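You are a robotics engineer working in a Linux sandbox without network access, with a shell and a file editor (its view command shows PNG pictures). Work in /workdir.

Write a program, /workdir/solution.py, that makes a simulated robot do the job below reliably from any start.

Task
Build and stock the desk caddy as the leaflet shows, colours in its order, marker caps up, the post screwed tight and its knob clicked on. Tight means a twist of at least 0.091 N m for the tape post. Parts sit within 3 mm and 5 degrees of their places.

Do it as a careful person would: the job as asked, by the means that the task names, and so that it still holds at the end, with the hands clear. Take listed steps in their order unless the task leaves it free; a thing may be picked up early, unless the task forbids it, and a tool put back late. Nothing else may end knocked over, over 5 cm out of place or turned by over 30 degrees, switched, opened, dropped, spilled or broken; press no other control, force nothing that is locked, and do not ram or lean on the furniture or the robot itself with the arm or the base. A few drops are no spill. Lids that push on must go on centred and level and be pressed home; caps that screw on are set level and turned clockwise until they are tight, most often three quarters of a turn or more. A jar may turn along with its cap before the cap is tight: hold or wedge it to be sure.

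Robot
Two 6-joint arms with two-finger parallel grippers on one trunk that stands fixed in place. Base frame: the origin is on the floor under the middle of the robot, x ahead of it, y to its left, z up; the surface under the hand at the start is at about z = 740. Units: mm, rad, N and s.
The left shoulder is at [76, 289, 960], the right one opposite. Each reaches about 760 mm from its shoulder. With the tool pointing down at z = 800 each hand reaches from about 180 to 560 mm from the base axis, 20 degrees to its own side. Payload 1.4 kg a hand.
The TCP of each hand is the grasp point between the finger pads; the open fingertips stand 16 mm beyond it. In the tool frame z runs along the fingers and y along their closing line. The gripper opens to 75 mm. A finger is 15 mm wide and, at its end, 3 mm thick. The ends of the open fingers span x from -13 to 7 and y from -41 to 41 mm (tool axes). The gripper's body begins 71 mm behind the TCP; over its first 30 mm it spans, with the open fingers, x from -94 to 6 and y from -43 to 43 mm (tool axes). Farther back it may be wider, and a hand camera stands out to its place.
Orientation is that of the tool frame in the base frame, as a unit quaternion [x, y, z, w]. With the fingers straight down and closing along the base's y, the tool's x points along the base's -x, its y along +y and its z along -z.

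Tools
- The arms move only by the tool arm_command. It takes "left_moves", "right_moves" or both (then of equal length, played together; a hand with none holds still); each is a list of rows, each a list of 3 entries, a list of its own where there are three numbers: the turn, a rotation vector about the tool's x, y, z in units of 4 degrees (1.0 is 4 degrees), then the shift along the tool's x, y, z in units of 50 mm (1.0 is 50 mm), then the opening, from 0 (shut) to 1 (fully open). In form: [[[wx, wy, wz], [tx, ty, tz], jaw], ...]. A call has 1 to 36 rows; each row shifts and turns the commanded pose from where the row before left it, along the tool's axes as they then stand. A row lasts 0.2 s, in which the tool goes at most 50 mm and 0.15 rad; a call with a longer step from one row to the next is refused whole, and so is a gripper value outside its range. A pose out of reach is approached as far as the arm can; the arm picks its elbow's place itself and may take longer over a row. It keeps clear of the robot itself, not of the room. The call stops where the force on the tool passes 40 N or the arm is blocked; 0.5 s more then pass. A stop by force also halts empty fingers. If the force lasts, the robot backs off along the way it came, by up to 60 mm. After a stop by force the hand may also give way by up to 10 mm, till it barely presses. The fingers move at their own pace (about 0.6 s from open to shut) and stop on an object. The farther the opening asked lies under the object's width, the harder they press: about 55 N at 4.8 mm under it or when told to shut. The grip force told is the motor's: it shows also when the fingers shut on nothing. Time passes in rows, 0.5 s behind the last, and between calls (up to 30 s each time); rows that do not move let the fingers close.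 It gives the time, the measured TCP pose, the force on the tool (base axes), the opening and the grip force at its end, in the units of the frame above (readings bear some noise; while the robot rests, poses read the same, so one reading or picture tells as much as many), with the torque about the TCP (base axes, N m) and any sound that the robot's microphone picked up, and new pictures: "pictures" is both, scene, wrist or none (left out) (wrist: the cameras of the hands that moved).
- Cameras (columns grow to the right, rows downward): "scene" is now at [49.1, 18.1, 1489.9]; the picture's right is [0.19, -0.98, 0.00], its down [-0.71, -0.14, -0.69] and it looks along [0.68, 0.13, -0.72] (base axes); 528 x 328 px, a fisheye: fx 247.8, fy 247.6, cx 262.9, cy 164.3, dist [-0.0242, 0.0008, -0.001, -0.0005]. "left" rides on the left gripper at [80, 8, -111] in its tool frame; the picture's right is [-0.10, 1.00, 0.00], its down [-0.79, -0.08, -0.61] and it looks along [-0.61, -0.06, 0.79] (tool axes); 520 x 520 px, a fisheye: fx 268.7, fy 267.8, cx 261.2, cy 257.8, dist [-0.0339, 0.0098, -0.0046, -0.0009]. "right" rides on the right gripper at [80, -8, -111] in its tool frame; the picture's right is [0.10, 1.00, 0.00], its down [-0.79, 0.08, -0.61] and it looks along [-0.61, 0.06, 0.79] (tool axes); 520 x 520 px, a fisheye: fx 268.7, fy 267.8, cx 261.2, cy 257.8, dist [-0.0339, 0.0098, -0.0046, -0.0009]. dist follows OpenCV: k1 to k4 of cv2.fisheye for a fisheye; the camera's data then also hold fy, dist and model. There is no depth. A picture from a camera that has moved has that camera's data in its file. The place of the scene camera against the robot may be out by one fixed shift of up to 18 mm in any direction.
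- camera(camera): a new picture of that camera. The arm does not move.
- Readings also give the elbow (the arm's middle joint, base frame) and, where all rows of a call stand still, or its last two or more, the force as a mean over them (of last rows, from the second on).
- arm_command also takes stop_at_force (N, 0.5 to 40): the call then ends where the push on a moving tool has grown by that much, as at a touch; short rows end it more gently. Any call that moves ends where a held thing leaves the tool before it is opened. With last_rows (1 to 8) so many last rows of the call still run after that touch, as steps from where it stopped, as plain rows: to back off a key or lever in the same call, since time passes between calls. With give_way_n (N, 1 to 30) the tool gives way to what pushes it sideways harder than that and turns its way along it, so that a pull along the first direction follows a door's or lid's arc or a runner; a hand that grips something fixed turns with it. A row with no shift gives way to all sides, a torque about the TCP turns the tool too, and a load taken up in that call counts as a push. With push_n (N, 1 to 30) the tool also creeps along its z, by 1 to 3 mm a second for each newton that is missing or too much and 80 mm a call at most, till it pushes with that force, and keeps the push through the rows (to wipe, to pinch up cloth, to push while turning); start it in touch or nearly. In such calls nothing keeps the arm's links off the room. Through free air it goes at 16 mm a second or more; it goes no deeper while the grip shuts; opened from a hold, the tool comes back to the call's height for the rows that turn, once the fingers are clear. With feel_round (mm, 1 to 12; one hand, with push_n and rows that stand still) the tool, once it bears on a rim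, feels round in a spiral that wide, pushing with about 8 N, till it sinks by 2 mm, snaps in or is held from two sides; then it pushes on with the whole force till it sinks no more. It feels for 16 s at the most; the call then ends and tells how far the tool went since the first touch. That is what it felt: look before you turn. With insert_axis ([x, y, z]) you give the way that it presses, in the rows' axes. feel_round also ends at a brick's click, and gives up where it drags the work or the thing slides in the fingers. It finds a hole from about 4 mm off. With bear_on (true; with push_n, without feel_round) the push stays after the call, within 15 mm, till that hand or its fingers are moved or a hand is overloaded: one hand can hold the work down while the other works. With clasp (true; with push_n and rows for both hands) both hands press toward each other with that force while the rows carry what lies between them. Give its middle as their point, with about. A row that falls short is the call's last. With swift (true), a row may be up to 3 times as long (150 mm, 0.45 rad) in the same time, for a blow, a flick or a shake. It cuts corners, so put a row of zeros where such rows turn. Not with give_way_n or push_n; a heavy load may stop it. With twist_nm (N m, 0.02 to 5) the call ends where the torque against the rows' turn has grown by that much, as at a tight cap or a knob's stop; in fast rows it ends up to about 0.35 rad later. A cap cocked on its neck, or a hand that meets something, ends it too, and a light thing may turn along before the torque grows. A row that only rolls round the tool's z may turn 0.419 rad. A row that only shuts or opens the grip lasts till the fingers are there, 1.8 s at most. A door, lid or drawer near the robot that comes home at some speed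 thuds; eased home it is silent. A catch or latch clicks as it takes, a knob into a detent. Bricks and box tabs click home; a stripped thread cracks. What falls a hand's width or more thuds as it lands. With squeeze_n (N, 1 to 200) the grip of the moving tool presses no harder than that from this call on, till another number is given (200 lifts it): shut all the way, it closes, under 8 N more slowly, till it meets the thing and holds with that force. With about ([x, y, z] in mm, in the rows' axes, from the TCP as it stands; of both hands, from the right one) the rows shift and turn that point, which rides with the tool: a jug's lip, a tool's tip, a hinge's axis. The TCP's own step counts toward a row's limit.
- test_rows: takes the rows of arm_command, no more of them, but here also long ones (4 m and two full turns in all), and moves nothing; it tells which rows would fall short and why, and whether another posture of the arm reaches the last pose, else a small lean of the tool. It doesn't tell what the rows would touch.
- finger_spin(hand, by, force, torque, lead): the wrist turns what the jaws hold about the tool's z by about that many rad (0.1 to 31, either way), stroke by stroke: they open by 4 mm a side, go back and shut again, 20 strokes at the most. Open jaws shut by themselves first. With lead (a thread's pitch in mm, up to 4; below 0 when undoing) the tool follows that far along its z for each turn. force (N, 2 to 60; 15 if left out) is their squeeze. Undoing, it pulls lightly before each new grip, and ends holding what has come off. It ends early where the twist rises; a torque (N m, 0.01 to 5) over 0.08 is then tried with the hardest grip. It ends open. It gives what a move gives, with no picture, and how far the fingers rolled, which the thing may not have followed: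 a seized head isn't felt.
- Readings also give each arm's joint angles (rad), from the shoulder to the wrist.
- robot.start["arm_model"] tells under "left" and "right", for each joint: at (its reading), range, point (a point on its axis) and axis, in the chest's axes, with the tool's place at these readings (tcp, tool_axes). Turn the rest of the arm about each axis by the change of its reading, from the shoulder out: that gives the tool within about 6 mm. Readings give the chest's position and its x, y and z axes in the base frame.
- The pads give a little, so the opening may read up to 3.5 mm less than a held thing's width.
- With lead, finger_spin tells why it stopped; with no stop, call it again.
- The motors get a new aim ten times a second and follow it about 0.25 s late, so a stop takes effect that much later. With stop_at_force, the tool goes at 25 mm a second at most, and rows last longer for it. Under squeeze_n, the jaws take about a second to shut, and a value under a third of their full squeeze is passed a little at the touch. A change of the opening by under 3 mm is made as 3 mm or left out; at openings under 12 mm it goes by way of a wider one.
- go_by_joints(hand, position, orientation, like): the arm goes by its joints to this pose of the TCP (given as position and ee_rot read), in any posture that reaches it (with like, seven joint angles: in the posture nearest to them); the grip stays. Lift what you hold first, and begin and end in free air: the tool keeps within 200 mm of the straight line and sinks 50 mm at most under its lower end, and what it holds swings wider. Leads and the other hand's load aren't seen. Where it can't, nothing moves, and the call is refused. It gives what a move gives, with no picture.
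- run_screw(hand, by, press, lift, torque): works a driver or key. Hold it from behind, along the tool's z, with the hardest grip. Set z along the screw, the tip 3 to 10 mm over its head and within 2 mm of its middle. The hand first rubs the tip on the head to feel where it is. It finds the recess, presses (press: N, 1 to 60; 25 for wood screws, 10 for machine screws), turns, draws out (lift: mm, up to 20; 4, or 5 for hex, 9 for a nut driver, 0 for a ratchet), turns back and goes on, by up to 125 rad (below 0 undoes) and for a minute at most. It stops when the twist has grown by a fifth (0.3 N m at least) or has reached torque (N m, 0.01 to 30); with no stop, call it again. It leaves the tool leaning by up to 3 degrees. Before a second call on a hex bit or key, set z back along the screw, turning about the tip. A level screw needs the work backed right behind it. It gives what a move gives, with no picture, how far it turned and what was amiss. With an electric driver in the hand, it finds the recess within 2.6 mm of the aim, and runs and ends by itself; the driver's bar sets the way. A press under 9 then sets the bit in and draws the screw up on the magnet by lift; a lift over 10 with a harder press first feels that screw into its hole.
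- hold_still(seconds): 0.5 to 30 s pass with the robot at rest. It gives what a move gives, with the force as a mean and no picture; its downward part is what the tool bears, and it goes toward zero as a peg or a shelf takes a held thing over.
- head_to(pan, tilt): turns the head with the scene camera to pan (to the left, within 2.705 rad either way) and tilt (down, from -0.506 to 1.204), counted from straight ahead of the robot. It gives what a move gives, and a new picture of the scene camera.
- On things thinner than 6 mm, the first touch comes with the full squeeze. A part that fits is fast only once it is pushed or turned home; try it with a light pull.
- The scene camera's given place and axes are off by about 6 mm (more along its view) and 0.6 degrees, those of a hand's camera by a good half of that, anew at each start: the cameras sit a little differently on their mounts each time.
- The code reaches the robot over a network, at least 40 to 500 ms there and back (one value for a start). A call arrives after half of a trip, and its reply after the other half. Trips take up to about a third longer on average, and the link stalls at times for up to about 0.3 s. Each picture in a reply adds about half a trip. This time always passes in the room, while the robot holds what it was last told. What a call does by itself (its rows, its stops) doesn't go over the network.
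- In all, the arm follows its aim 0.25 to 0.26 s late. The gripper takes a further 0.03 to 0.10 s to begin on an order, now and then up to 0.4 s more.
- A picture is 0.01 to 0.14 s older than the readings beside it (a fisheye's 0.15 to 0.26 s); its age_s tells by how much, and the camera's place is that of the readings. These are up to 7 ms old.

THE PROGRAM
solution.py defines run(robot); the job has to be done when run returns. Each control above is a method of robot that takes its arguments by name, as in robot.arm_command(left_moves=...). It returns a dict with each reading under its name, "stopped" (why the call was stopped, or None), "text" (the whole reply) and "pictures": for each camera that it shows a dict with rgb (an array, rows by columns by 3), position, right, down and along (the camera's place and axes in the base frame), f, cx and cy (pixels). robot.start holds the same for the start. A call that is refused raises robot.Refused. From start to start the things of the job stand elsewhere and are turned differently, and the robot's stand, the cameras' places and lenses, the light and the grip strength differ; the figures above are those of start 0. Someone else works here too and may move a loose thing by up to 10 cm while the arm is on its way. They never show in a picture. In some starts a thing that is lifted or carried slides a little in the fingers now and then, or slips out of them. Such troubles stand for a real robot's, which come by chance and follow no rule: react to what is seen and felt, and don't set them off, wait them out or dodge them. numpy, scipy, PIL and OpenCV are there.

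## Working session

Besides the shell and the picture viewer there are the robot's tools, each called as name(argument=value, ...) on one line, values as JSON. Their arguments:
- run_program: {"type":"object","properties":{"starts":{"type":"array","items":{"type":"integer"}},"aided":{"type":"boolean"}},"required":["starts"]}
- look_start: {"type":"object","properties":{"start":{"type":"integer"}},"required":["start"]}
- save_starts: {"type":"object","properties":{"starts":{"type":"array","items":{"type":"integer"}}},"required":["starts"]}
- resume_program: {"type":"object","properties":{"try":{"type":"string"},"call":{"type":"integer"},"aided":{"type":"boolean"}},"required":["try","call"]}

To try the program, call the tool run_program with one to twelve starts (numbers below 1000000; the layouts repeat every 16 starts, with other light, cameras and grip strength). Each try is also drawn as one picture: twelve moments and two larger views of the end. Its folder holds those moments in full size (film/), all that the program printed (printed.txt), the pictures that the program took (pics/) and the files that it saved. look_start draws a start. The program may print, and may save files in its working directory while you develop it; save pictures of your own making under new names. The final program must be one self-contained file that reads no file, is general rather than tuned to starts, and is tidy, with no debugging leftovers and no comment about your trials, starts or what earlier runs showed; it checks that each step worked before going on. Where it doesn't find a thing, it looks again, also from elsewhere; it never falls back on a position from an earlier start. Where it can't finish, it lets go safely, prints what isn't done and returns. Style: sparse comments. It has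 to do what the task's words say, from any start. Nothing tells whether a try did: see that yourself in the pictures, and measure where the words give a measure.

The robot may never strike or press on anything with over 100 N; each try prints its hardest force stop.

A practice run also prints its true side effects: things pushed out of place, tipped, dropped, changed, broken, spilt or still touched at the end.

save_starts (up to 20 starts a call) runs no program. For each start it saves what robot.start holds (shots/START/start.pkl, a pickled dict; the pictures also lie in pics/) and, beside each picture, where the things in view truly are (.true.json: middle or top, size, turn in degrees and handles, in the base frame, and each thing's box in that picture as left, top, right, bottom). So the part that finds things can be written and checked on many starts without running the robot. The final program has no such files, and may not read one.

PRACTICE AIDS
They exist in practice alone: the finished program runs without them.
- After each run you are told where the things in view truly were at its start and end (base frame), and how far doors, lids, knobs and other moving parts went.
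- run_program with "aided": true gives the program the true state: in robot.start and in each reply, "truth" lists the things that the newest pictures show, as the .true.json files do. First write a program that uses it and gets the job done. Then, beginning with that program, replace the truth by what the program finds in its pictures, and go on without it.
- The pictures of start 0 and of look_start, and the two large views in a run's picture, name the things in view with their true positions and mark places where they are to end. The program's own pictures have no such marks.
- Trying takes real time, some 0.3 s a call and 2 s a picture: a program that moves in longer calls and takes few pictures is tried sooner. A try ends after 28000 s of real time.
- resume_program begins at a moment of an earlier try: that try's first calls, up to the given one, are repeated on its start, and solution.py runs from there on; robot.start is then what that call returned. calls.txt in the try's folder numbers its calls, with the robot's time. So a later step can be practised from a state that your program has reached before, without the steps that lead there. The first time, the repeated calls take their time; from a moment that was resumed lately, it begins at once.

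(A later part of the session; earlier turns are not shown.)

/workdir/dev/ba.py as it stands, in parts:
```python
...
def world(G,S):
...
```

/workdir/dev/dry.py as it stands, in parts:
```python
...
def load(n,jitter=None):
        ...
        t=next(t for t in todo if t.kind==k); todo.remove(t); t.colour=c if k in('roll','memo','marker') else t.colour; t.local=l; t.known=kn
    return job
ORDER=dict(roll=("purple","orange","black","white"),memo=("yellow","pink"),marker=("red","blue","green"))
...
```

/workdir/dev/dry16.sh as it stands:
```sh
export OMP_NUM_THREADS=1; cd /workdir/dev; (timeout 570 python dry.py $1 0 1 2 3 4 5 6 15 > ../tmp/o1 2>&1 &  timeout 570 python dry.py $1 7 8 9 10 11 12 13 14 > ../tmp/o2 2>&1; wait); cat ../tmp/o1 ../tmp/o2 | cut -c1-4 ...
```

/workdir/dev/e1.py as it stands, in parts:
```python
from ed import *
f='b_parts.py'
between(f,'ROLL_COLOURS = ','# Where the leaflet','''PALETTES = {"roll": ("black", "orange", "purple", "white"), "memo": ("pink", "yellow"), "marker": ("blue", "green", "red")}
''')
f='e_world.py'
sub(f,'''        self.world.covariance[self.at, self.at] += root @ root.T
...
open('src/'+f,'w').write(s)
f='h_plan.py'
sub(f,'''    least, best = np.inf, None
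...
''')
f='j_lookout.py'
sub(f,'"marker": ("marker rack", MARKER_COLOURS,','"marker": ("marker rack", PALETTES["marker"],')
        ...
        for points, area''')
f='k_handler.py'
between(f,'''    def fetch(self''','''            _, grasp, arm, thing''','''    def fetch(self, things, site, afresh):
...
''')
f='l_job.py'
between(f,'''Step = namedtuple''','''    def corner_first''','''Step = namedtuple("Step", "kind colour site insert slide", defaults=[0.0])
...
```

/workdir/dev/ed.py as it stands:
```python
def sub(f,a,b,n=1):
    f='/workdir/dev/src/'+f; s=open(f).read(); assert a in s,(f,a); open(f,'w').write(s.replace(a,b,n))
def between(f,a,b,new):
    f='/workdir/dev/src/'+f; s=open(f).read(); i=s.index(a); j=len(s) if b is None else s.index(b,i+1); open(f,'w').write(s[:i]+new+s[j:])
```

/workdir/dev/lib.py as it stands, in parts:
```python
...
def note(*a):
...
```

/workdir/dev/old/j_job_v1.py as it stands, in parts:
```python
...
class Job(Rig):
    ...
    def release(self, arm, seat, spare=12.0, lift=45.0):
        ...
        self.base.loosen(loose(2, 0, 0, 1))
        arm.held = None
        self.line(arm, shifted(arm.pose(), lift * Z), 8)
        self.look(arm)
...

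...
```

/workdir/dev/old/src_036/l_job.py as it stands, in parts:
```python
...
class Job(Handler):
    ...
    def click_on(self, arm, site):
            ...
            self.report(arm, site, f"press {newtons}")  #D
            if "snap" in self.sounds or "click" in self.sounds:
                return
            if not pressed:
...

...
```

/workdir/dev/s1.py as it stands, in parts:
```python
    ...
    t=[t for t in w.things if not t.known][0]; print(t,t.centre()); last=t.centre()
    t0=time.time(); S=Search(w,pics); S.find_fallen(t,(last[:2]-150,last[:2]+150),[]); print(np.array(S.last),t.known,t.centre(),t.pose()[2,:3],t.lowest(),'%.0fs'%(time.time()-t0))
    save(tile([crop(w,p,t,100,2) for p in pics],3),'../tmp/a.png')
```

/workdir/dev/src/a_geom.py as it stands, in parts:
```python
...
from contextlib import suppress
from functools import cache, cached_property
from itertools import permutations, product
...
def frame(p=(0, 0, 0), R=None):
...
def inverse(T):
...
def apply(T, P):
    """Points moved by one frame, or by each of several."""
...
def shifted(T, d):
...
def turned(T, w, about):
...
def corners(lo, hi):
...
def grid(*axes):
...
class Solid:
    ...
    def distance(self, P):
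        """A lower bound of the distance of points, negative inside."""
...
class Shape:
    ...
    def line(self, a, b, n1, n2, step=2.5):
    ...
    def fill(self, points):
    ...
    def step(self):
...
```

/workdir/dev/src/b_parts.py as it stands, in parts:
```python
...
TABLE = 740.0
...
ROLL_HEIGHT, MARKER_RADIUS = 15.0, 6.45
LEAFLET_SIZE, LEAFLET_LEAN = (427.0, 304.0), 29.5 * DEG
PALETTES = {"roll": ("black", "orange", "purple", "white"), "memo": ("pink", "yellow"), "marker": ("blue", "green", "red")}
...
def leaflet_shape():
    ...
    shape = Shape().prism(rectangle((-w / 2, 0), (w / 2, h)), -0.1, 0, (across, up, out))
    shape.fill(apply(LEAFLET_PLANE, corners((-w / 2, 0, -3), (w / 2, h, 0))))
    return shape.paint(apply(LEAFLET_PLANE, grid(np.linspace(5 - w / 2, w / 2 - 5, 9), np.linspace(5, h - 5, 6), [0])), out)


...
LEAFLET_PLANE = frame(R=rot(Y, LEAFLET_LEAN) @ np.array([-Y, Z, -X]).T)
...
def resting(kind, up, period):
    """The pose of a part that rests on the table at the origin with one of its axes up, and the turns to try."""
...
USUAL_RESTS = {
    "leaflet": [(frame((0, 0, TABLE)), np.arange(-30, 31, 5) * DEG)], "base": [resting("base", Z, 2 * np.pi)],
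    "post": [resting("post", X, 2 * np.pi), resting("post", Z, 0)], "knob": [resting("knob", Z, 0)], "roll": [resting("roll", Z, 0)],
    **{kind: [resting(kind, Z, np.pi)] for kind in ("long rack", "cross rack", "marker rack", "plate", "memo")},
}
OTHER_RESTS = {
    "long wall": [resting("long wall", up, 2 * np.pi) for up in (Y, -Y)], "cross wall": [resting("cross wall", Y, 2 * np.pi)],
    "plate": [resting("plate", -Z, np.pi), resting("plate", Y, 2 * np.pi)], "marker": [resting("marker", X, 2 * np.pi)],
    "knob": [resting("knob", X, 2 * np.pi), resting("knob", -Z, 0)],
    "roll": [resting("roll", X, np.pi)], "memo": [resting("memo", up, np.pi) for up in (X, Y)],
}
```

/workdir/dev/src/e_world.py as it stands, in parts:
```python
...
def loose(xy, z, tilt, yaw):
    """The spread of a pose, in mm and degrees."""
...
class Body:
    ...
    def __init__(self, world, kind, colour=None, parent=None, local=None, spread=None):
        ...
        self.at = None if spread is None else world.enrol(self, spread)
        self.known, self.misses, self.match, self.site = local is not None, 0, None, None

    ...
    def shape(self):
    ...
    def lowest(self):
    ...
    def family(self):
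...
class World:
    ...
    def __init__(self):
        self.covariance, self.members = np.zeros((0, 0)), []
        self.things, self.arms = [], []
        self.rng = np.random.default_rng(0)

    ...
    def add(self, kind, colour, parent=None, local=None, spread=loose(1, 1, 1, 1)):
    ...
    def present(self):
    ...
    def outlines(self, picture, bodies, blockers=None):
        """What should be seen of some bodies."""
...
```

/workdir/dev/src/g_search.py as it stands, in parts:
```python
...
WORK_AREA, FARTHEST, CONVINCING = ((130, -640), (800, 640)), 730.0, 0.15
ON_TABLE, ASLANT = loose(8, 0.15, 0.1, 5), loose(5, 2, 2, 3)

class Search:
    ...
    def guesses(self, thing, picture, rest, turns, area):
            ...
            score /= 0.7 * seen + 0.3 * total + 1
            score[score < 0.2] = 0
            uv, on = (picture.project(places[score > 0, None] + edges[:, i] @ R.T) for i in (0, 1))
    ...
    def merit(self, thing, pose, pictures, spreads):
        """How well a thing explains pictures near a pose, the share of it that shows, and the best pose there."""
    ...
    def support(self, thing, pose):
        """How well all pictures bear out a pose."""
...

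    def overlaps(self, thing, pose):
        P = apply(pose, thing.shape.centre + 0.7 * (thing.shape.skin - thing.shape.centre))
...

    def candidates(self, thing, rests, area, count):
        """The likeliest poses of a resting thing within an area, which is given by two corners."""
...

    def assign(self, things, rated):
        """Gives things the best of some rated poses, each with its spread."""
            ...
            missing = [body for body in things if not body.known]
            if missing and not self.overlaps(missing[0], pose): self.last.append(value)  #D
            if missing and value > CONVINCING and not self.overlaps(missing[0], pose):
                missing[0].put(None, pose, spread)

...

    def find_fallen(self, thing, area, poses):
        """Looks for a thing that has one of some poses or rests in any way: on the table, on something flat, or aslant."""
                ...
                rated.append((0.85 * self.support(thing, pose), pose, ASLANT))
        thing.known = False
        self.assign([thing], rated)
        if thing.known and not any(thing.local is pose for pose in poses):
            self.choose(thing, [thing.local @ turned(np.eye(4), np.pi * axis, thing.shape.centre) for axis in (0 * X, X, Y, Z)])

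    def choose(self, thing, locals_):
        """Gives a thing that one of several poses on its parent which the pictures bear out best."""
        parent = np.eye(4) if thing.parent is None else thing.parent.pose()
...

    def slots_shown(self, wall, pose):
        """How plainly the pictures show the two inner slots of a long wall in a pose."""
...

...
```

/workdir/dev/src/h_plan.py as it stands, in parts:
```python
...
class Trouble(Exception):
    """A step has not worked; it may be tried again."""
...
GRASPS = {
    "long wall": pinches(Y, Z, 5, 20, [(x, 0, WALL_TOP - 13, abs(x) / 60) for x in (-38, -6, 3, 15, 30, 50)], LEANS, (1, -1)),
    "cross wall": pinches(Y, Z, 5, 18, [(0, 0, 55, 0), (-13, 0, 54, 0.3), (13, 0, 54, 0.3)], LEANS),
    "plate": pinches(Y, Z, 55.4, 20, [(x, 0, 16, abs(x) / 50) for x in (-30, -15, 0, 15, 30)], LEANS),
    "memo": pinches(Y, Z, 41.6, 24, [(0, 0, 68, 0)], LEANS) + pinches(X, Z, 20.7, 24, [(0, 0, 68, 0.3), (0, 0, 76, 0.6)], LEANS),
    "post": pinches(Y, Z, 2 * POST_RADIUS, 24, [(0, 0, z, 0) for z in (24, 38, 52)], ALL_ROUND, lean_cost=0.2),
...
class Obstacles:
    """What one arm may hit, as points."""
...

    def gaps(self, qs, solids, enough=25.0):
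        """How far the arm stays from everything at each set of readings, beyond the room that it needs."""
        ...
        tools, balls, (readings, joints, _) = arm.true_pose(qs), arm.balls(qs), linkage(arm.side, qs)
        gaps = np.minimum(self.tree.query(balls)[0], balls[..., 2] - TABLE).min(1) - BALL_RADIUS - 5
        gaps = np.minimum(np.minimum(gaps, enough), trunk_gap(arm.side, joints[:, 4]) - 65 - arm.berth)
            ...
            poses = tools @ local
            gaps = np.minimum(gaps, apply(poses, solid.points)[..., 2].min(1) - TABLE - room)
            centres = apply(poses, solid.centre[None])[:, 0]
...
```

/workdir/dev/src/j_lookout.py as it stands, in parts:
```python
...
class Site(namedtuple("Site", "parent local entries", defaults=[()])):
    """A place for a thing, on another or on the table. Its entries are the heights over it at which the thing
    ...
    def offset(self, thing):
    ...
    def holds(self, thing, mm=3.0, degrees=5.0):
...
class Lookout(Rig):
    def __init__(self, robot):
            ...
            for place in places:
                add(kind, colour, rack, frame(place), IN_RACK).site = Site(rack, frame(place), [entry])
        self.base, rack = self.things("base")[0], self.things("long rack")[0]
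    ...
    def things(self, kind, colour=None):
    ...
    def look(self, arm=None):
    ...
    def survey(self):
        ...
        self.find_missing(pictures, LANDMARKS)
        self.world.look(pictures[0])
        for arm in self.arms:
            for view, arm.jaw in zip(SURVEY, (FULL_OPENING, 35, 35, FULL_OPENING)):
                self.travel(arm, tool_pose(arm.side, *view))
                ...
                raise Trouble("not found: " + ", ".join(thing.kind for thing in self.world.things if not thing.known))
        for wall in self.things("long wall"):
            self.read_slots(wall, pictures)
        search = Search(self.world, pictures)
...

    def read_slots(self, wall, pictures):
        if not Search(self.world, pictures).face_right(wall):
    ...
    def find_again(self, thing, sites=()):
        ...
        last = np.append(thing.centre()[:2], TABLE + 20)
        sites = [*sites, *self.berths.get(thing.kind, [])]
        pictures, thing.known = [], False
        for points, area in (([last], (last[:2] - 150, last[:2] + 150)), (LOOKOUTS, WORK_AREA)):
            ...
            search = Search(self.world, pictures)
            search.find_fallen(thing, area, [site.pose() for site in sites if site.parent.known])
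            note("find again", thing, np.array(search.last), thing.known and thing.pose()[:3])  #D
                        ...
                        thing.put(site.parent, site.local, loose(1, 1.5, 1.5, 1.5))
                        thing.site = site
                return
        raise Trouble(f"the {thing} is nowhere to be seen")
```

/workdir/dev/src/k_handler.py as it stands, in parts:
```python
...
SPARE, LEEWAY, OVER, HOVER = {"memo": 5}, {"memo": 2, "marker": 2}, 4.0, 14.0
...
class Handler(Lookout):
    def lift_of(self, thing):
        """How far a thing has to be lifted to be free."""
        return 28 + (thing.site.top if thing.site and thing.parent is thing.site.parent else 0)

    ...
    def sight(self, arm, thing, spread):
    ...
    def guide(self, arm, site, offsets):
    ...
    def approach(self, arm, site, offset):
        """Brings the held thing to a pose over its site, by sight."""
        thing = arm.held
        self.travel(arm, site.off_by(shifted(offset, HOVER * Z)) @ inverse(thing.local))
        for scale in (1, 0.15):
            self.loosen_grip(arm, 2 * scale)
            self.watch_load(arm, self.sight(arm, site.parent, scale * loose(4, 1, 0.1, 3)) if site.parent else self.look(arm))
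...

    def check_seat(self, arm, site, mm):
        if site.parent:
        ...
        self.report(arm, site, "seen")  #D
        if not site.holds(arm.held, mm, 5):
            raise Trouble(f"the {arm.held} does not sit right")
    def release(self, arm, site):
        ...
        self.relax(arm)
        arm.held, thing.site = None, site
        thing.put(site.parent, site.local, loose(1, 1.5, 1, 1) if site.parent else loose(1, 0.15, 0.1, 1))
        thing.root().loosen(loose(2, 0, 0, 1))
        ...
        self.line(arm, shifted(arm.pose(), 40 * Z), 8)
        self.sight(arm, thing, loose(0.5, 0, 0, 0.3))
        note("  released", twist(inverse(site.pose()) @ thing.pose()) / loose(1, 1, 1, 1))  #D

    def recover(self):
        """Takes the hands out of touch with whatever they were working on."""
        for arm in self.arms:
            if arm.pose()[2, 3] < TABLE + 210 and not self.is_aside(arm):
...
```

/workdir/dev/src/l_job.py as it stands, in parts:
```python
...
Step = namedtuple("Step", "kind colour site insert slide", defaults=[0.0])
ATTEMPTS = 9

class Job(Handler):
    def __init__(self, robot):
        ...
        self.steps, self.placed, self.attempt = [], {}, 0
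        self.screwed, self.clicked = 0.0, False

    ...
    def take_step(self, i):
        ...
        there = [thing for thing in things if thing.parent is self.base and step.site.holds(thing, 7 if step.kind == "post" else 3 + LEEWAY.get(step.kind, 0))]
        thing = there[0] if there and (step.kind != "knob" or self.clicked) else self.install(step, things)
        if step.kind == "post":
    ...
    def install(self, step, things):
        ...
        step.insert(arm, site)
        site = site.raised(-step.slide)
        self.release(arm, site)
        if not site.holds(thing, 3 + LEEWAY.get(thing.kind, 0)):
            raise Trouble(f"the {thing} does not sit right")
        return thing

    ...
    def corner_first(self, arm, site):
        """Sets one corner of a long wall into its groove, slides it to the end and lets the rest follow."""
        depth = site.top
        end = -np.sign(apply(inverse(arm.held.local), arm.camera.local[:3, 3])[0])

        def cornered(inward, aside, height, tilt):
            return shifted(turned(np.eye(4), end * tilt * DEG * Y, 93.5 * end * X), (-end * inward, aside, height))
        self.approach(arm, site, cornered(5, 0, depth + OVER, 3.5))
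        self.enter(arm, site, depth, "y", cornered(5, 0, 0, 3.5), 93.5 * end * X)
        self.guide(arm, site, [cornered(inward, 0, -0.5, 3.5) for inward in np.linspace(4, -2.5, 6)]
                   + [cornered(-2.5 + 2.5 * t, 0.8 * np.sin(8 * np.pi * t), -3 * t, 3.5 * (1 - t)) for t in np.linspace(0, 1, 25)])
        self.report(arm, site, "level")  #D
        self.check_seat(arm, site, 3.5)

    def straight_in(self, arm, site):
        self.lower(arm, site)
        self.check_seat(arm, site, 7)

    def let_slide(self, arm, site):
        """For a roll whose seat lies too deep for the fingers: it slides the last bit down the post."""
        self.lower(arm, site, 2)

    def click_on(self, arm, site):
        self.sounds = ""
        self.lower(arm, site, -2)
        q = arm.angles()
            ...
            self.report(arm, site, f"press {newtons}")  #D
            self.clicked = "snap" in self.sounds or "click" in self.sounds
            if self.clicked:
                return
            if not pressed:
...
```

```bash
cd /workdir/dev; export OMP_NUM_THREADS=1; cat > _e.py <<'EOT'
from ed import *
# back wall and leaflet wedge
sub('b_parts.py','LEAFLET_SIZE, LEAFLET_LEAN = (427.0, 304.0), 29.5 * DEG','LEAFLET_SIZE, LEAFLET_LEAN, LEAFLET_DEPTH = (427.0, 304.0), 29.5 * DEG, 192.0')
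sub('b_parts.py','''    shape.fill(apply(LEAFLET_PLANE, corners((-w / 2, 0, -3), (w / 2, h, 0))))''','''    shape.fill(np.r_[apply(LEAFLET_PLANE, corners((-w / 2, 0, -3), (w / 2, h, 0))), grid([LEAFLET_DEPTH], (-w / 2, w / 2), [0])])''')
sub('e_world.py','''        self.things, self.arms = [], []''','''        self.things, self.arms, self.back_wall = [], [], np.inf''')
sub('e_world.py','''self.known, self.misses, self.match, self.site = local is not None, 0, None, None''','''self.known, self.misses, self.match = local is not None, 0, None''')
sub('h_plan.py','''        gaps = np.minimum(self.tree.query(balls)[0], balls[..., 2] - TABLE).min(1) - BALL_RADIUS - 5''','''        gaps = np.minimum(self.tree.query(balls)[0], self.room_gap(balls)).min(1) - BALL_RADIUS - 5''')
sub('h_plan.py','''apply(poses, solid.points)[..., 2].min(1) - TABLE - room)''','''self.room_gap(apply(poses, solid.points)).min(1) - room)''')
sub('h_plan.py','''    def gaps(self, qs''','''    def room_gap(self, P):
        return np.minimum(P[..., 2] - TABLE, self.arm.world.back_wall - P[..., 0])

    def gaps(self, qs''')
sub('j_lookout.py','''        self.world.look(pictures[0])
        for arm''','''        self.world.look(pictures[0])
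        self.mind_wall()
        for arm''')
sub('j_lookout.py','''        for wall in self.things("long wall"):
            self.read_slots''','''        self.mind_wall()
        for wall in self.things("long wall"):
            self.read_slots''')
sub('j_lookout.py','''    def read_slots(self''','''    def mind_wall(self):
        """The leaflet's stand backs on the wall of the room."""
        leaflet = self.things("leaflet")[0]
        self.world.back_wall = leaflet.pose()[0, 3] + LEAFLET_DEPTH if leaflet.known else WORK_AREA[1][0] - 150

    def read_slots(self''')
# lift by geometry
sub('j_lookout.py','''IN_RACK).site = Site(rack, frame(place), [entry])''','''IN_RACK)''')
sub('j_lookout.py','''                        thing.site = site
''','')
sub('k_handler.py','''        return 28 + (thing.site.top if thing.site and thing.parent is thing.site.parent else 0)''','''        P = Obstacles(self.arms[0], [thing], other_arm=False).points
        around = cKDTree(apply(thing.pose(), thing.shape.skin)[:, :2]).query(P[:, :2], distance_upper_bound=3)[0] < 3
        return 28 + np.clip(P[around, 2].max(initial=0) - thing.lowest(), 0, 80)''')
sub('k_handler.py','''        arm.held, thing.site = None, site
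''','''        arm.held = None
''')
sub('k_handler.py','''        self.sight(arm, thing, loose(0.5, 0, 0, 0.3))
        note("  released"''','''        try:
            self.sight(arm, thing, loose(0.5, 0, 0, 0.3))
        except Trouble:
            thing.known = False
            raise
        note("  released"''')
# fallen things
between('g_search.py','    def overlaps(','    def candidates','''    def overlaps(self, thing, pose, kind=None):
        P = apply(pose, thing.shape.centre + 0.7 * (thing.shape.skin - thing.shape.centre))
        return any(solid.distance(apply(inverse(other.pose()), P)).min() < -1 for other in self.world.present()
                   if other not in thing.family() and kind in (None, other.kind) for solid in other.shape.solids)

''')
sub('g_search.py','not self.overlaps(missing[0], pose): self.last','not self.overlaps(missing[0], pose, missing[0].kind): self.last')
sub('g_search.py','value > CONVINCING and not self.overlaps(missing[0], pose):','value > CONVINCING and not self.overlaps(missing[0], pose, missing[0].kind):')
between('g_search.py','    def find_fallen(','        thing.known = False\n        self.assign([thing]','''    def ledges(self, thing, area):
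        """The heights of what a thing may have come to lie on, each with its part of an area."""
        tops = {}
        for other in self.world.present():
            P = apply(other.pose(), other.shape.skin)
            P = P[np.all((P[:, :2] > area[0]) & (P[:, :2] < area[1]), 1)]
            if other is not thing and other.kind != "leaflet" and len(P):
                top = np.percentile(P[:, 2], 97) - TABLE
                tops.setdefault(round(top / 14), []).extend([(*P[:, :2].min(0) - 20, top), (*P[:, :2].max(0) + 20, top)])
        return [(np.mean(P, 0)[2], (np.min(P, 0)[:2], np.max(P, 0)[:2])) for P in tops.values()]

    def find_fallen(self, thing, area, poses, near_poses):
        """Looks for a thing that has one of some poses, is near one of some others, or rests in any way within an area."""
        thing.known, rests = True, USUAL_RESTS.get(thing.kind, []) + OTHER_RESTS.get(thing.kind, [])
        rated = [(self.support(thing, pose), pose, ASLANT) for pose in poses]
        on_table = [self.merit(thing, pose, self.pictures, [loose(3, 0, 0, 2)])[2] for pose in self.candidates(thing, rests, area, 5)]
        rated += [(self.support(thing, pose), pose, ON_TABLE) for pose in on_table]
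        if thing.kind in GRASPS:
            raised = [pose for height, part in self.ledges(thing, area)
                      for pose in self.candidates(thing, [(shifted(rest, height * Z), turns) for rest, turns in rests], part, 3)]
            for pose in on_table + raised + near_poses:
                pose = self.merit(thing, pose, self.pictures, np.outer((1, 0.7, 0.4, 0.15), loose(6, 6, 7, 4)))[2]
                if apply(pose, thing.shape.points)[:, 2].min() > TABLE - 4:
                    rated.append((0.85 * self.support(thing, pose), pose, ASLANT))
''')
sub('j_lookout.py','''        sites = [*sites, *self.berths.get(thing.kind, [])]
''','''        stuck = [site.raised(height).pose() for site in sites for height in np.arange(site.top, 0, -10)]
        sites = [*sites, *self.berths.get(thing.kind, [])]
''')
sub('j_lookout.py','''[site.pose() for site in sites if site.parent.known])''','''[site.pose() for site in sites if site.parent.known], stuck)''')
sub('b_parts.py','''"long wall": [resting("long wall", up, 2 * np.pi) for up in (Y, -Y)], "cross wall": [resting("cross wall", Y, 2 * np.pi)],''',
 '''"long wall": [resting("long wall", Y, 2 * np.pi), resting("long wall", Z, np.pi)],
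    "cross wall": [resting("cross wall", Y, 2 * np.pi), resting("cross wall", Z, np.pi)],''')
# felt home
sub('l_job.py','self.screwed, self.clicked = 0.0, False','self.screwed, self.home = 0.0, set()')
sub('l_job.py','''(step.kind != "knob" or self.clicked) else''','''(step.kind not in FELT_HOME or there[0] in self.home) else''')
sub('l_job.py','ATTEMPTS = 9','ATTEMPTS, FELT_HOME = 9, ("long wall", "knob")')
sub('l_job.py','''        thing = arm.held
        step.insert(arm, site)
''','''        thing = arm.held
        self.home.discard(thing)
        step.insert(arm, site)
''')
sub('l_job.py','''            raise Trouble(f"the {thing} does not sit right")
        return thing''','''            raise Trouble(f"the {thing} does not sit right")
        return thing''')
sub('l_job.py','''        site = site.raised(-step.slide)
''','''        self.home.add(thing)
        site = site.raised(-step.slide)
''')
sub('l_job.py','''            self.clicked = "snap" in self.sounds or "click" in self.sounds
            if self.clicked:
''','''            if "snap" in self.sounds or "click" in self.sounds:
''')
between('l_job.py','        self.approach(arm, site, cornered(5','    def straight_in','''        self.approach(arm, site, cornered(5, 0, depth + OVER, 3.5))
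        # The camera sees the wall edge-on and tells its height poorly, so the corner feels for the base beside the groove.
        aside = -9 * np.sign(site.local[1, 3])
        self.guide(arm, site, [cornered(5, aside * t, depth + OVER, 3.5) for t in (0.4, 0.8, 1)]
                   + [cornered(5, aside, depth + height, 3.5) for height in np.linspace(OVER, -7, 10)])
        error = (apply(site.offset(arm.held), corner) - corner)[2] - depth
        note("  touch", error, arm.force)  #D
        arm.held.local = shifted(arm.held.local, -error * arm.pose()[2, :3])
        self.guide(arm, site, [cornered(5, aside * t, depth + height, 3.5) for t, height in ((1, 0), (1, 3), (0.6, 3), (0.3, 3), (0.1, 3), (0, 2.5))])
        self.enter(arm, site, depth, "y", cornered(5, 0, 0, 3.5), corner)
        self.guide(arm, site, [cornered(inward, 0, -0.5, 3.5) for inward in np.linspace(4, -3.5, 7)]
                   + [cornered(-3.5 + 2.5 * t, 0.8 * np.sin(8 * np.pi * t), -3 * t, 3.5 * (1 - t)) for t in np.linspace(0, 1, 25)])
        self.report(arm, site, "level")  #D
        if site.offset(arm.held)[2, 3] > 2:
            raise Trouble("the long wall is not down in its groove")
        self.check_seat(arm, site)

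''')
sub('l_job.py','''        depth = site.top
        end = -np.sign(apply(inverse(arm.held.local), arm.camera.local[:3, 3])[0])
''','''        end = -np.sign(apply(inverse(arm.held.local), arm.camera.local[:3, 3])[0])
        depth, corner = site.top, 93.5 * end * X
''')
sub('l_job.py','end * tilt * DEG * Y, 93.5 * end * X)','end * tilt * DEG * Y, corner)')
sub('l_job.py','self.check_seat(arm, site, 7)','self.check_seat(arm, site)')
sub('k_handler.py','def check_seat(self, arm, site, mm):','def check_seat(self, arm, site):')
sub('k_handler.py','site.holds(arm.held, mm, 5)','site.holds(arm.held, 7, 5)')
EOT
python _e.py; sed -i 's/    return job$/    job.mind_wall(); job.screwed=5.0; return job/' dry.py; sed -i "s/(last\[:2\]-150,last\[:2\]+150),\[\])/(last[:2]-150,last[:2]+150),[],stuck)/; s/^    t0=time.time(); S=Search/    stuck=[]\n    if len(sys.argv)>5:\n        job=pickle.load(open(sorted(glob.glob(f'\/workdir\/runs\/{run:03d}_start{start}\/ck_*'))[0],'rb'))[2]; site=job.steps[int(sys.argv[5])].site._replace(parent=w.things[1]); stuck=[site.raised(h).pose() for h in np.arange(site.top,0,-10)]\n    t0=time.time(); S=Search/" s1.py
(python s1.py 37 38 150 170 3; cp ../tmp/a.png ../tmp/b.png) > ../tmp/o1 2>&1; python s1.py 37 46 493 510 8 > ../tmp/o2 2>&1; cat ../tmp/o1 ../tmp/o2; python -c "
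import cv2,numpy as np
a,b=cv2.imread('../tmp/a.png'),cv2.imread('../tmp/b.png'); cv2.imwrite('../tmp/a.png',cv2.resize(np.hstack([a,b]),None,fx=.8,fy=.8))"
```

```text
[153, 159, 164, 167, 170]
cross wall [466.52 310.69 773.46]
[0.34 0.14 0.14 0.33] True [303.86 206.03 751.13] [0.06 1.   0.08] 743.924283477114 22s
[496, 499, 502, 507, 510]
purple roll [433.14  -7.53 747.59]
[0.38 0.38 0.38 0.37] True [436.68 -11.16 816.79] [-0.54  0.23 -0.81] 798.4747825176795 7s
```

View /workdir/tmp/a.png

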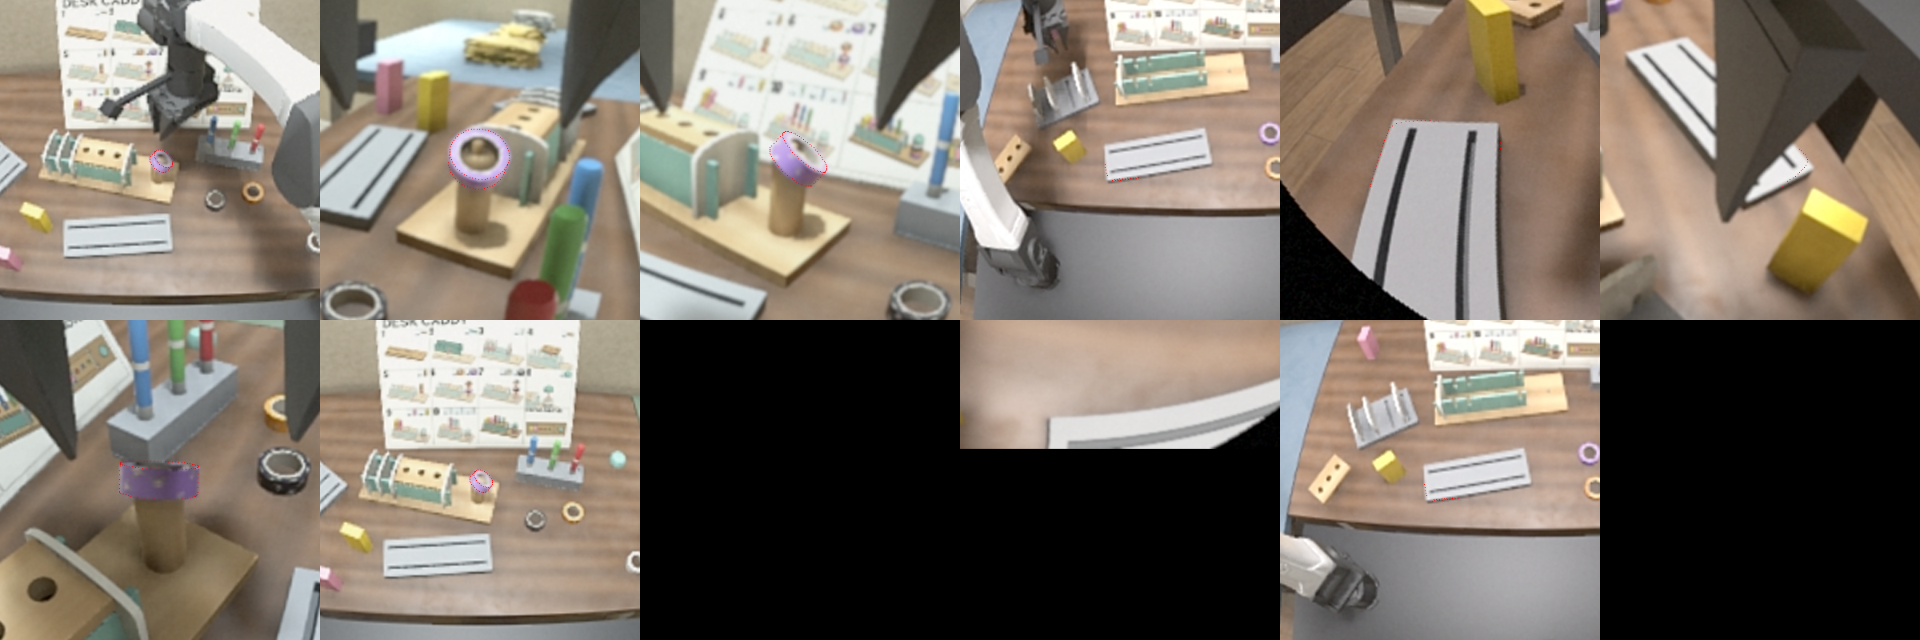

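```bash
cd /workdir/dev; export OMP_NUM_THREADS=1; head -16 src/a_geom.py; cat > _e.py <<'EOT'
from ed import *
sub('g_search.py','''    def ledges(self''','''    def unexplained(self, picture):
        """A picture without the edges of the known things."""
        mask, picture = np.ones(picture.rgb.shape[:2], np.uint8), copy(picture)
        for o in self.world.outlines(picture, self.world.present()):
            for uv, way in zip(o.uv, o.normals[:, ::-1] * (2, -2)):
                cv2.line(mask, (uv - way).round().astype(int), (uv + way).round().astype(int), 0, 3)
        picture.ridges = np.minimum(picture.ridges, np.float32(0.1) + mask)
        return picture

    def ledges(self''')
sub('g_search.py','''        thing.known, rests = True, USUAL_RESTS.get(thing.kind, []) + OTHER_RESTS.get(thing.kind, [])
''','''        self.pictures = [self.unexplained(picture) for picture in self.pictures]
        thing.known, rests = True, USUAL_RESTS.get(thing.kind, []) + OTHER_RESTS.get(thing.kind, [])
''')
between('g_search.py','        if thing.known and not any(thing.local is pose','    def slots_shown','''        if thing.known and not any(thing.local is pose for pose in poses):
            flips = [thing.local @ turned(np.eye(4), np.pi * axis, thing.shape.centre) for axis in (0 * X, X, Y, Z)]
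            thing.local = max(flips, key=lambda pose: self.support(thing, pose) * (1 + UPRIGHT_BONUS.get(thing.kind, 0.01) * pose[2, 2]))

''')
sub('g_search.py','''ON_TABLE, ASLANT =''','''UPRIGHT_BONUS = {"roll": 0.9, "memo": 0.9}
ON_TABLE, ASLANT =''')
sub('a_geom.py','from functools','from copy import copy\nfrom functools')
EOT
python _e.py; python s1.py 37 38 150 170 3; cp ../tmp/a.png ../tmp/b.png;  python s1.py 37 46 493 510 8; python s1.py 35 8 47 64;  python s1.py 37 36 99 118; cp ../tmp/b.png ../tmp/a.png
```

```text
"""Builds and stocks the desk caddy. Units: mm, rad, N."""
from collections import namedtuple
from contextlib import suppress
from functools import cache, cached_property
from itertools import permutations, product

import cv2
import numpy as np
from scipy.linalg import block_diag
from scipy.spatial import ConvexHull, cKDTree
from scipy.spatial.transform import Rotation

# ---------------------------------------------------------------- geometry

X, Y, Z = np.eye(3)
DEG = np.pi / 180
[153, 159, 164, 167, 170]
cross wall [466.52 310.69 773.46]
[ 0.06  0.05  0.04  0.04  0.03  0.03  0.02  0.02  0.02  0.02  0.01  0.   -0.   -0.01] False [466.52 310.69 773.46] [-0.02  0.01  1.  ] 740.0078116533658 22s
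[496, 499, 502, 507, 510]
purple roll [433.14  -7.53 747.59]
[0.22] True [436.55 -10.32 816.99] [-0.52 -0.29  0.8 ] 798.5390067456319 6s
[50, 53, 56, 59, 64]
long wall [459.29  11.37 807.71]
[0.26] True [425.21   7.36 755.28] [ 0.01  1.   -0.05] 750.8738069996381 7s
[102, 107, 112, 115, 118]
cross wall [490.25 219.26 773.65]
[0.34] True [495.94 218.25 772.79] [0. 0. 1.] 740.0 26s
```

View /workdir/tmp/a.png

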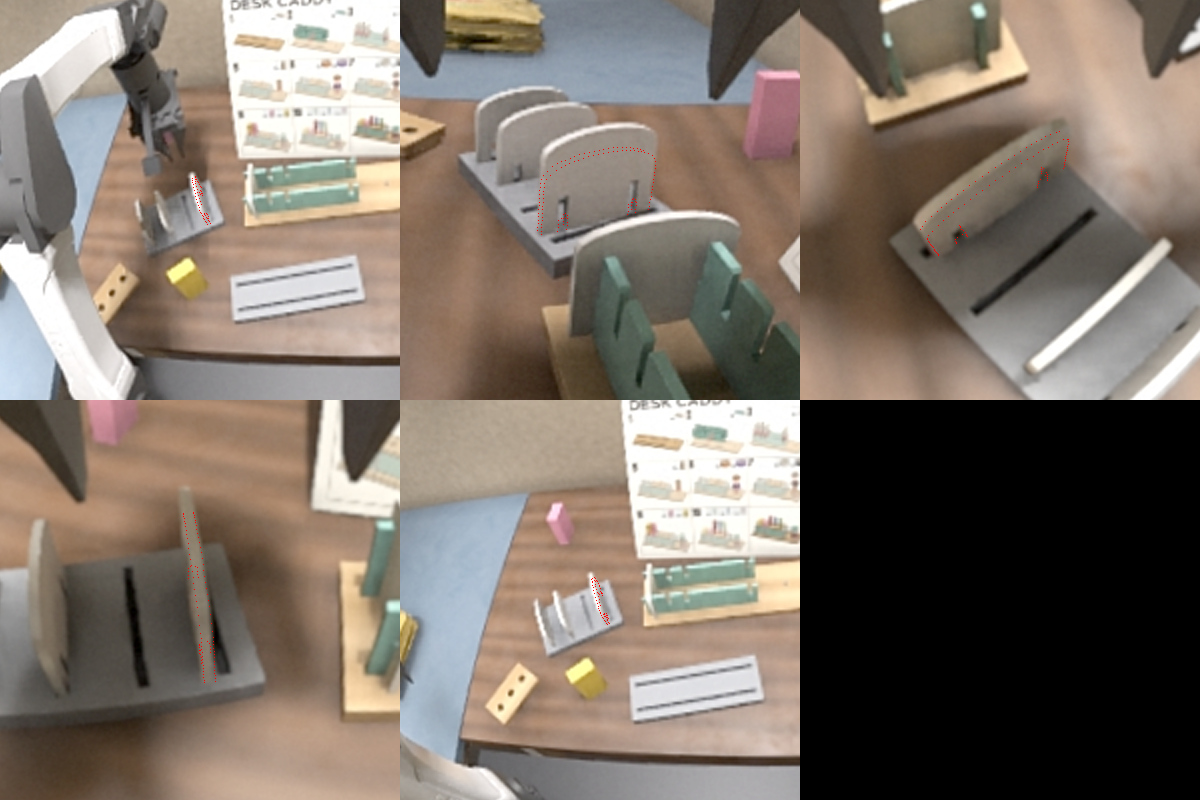

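```bash
cd /workdir/dev; export OMP_NUM_THREADS=1; cat > _e.py <<'EOT'
from ed import *
sub('j_lookout.py','''        stuck = [site.raised(height).pose() for site in sites for height in np.arange(site.top, 0, -10)]
''','''        stuck = [site.raised(height).pose() for site in sites for height in np.arange(site.top, 0, -10)]
        stuck += [shifted(thing.pose(), (TABLE + height - thing.lowest()) * Z) for height in range(0, 81, 8)]
''')
sub('g_search.py','score[score < 0.2] = 0','score[score < 0.1] = 0')
EOT
python _e.py; sed -i 's/^    t0=time.time(); S=Search/    stuck+=[shifted(t.pose(),(TABLE+h-t.lowest())*Z) for h in range(0,81,8) if "n" not in sys.argv]\n    t0=time.time(); S=Search/; s/len(sys.argv)>5:/len(sys.argv)>5 and sys.argv[5]!="n":/' s1.py;  (python s1.py 37 38 150 170 n; python s1.py 37 38 150 170 3) > ../tmp/o1 & (python s1.py 37 46 493 510 8; python s1.py 35 8 47 64;  python s1.py 37 36 99 118; python s2.py 37:34 36:111) > ../tmp/o2; wait; cat ../tmp/o1 ../tmp/o2
```

```text
[153, 159, 164, 167, 170]
cross wall [466.52 310.69 773.46]
[ 0.06  0.04  0.04  0.04  0.03  0.03  0.03  0.03  0.03  0.01 -0.  ] False [466.52 310.69 773.46] [-0.02  0.01  1.  ] 740.0078116533658 24s
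[153, 159, 164, 167, 170]
cross wall [466.52 310.69 773.46]
[0.18] True [467.32 312.96 786.88] [-0.02  0.    1.  ] 753.127992336817 28s
[496, 499, 502, 507, 510]
purple roll [433.14  -7.53 747.59]
[0.21] True [437.1  -11.06 816.68] [ 0.5  -0.24  0.83] 798.8585793902248 9s
[50, 53, 56, 59, 64]
long wall [459.29  11.37 807.71]
[0.23] True [425.02   7.11 754.7 ] [ 0.    1.   -0.01] 751.5060919723189 11s
[102, 107, 112, 115, 118]
cross wall [490.25 219.26 773.65]
[0.34] True [495.82 219.19 772.79] [0. 0. 1.] 740.0 34s
37 34 memo 54 44 20 | knob 58 10 | post 42 9 | roll 57 54 43 25 10 | o83 p72 w92 b74
36 111 memo 49 36 7 | knob 62 27 | post 37 10 | roll 50 44 40 37 11 | w90 o62 p69 b67
```

```bash
cd /workdir/dev; bash dry16.sh
```

```text
0 23s poR1.4/100* roR0.9/10
1 18s poR1.9/119*
2 21s poR2.4/80*
3 12s loR0.4/50 plL0.3/29 meL0.1/29 meL0.8/29 maR0.8/50
4 28s poR2.6/80* roR0.6/45*
5 12s
6 13s meL1.2/40*
15 15s
7 26s loL0.7/50 crL2.6/10* plL0.4/19* poR1.2/119* meL1.9/0* meL1.0/50
8 33s poR1.5/100* roR0.7/45*
9 11s maR1.0/50
10 28s loL1.0/19 loL0.9/29 poR2.2/90*
11 12s loR1.0/50 plL1.0/19
12 13s
13 19s poR3.0/50*
14 14s
```

```bash
cd /workdir; ls; cat solution.py; wc -l dev/src/*; ls runs | tail -12
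```

```text
dev
pics
runs
shots
solution.py
start0
tmp
import sys; sys.path.insert(0,'/workdir/dev')
from lib import *
FAULTS={34:({0:0.5,9:0.5},{13:True}),36:({2:0.5,15:0.5},{7:True}),39:({6:0.5,12:0.6},{9:True}),43:({7:0.4,14:0.5},{3:True}),
 40:({1:0.8},{4:'base'}),38:({3:0.3,16:0.3},{6:True}),46:({8:0.7,13:0.3},{15:True}),47:({},{})}
def run(robot):
    job,first=begin(robot); faulty(job,*FAULTS[start_number()]).run()
   272 dev/src/a_geom.py
   170 dev/src/b_parts.py
    66 dev/src/c_kin.py
   132 dev/src/d_picture.py
   289 dev/src/e_world.py
   144 dev/src/f_arm.py
   221 dev/src/g_search.py
   296 dev/src/h_plan.py
   141 dev/src/i_rig.py
   203 dev/src/j_lookout.py
   309 dev/src/k_handler.py
   211 dev/src/l_job.py
  2454 total
036_start114
036_start13
036_start4
036_start7
037_start34
037_start36
037_start38
037_start39
037_start40
037_start43
037_start46
037_start47
```

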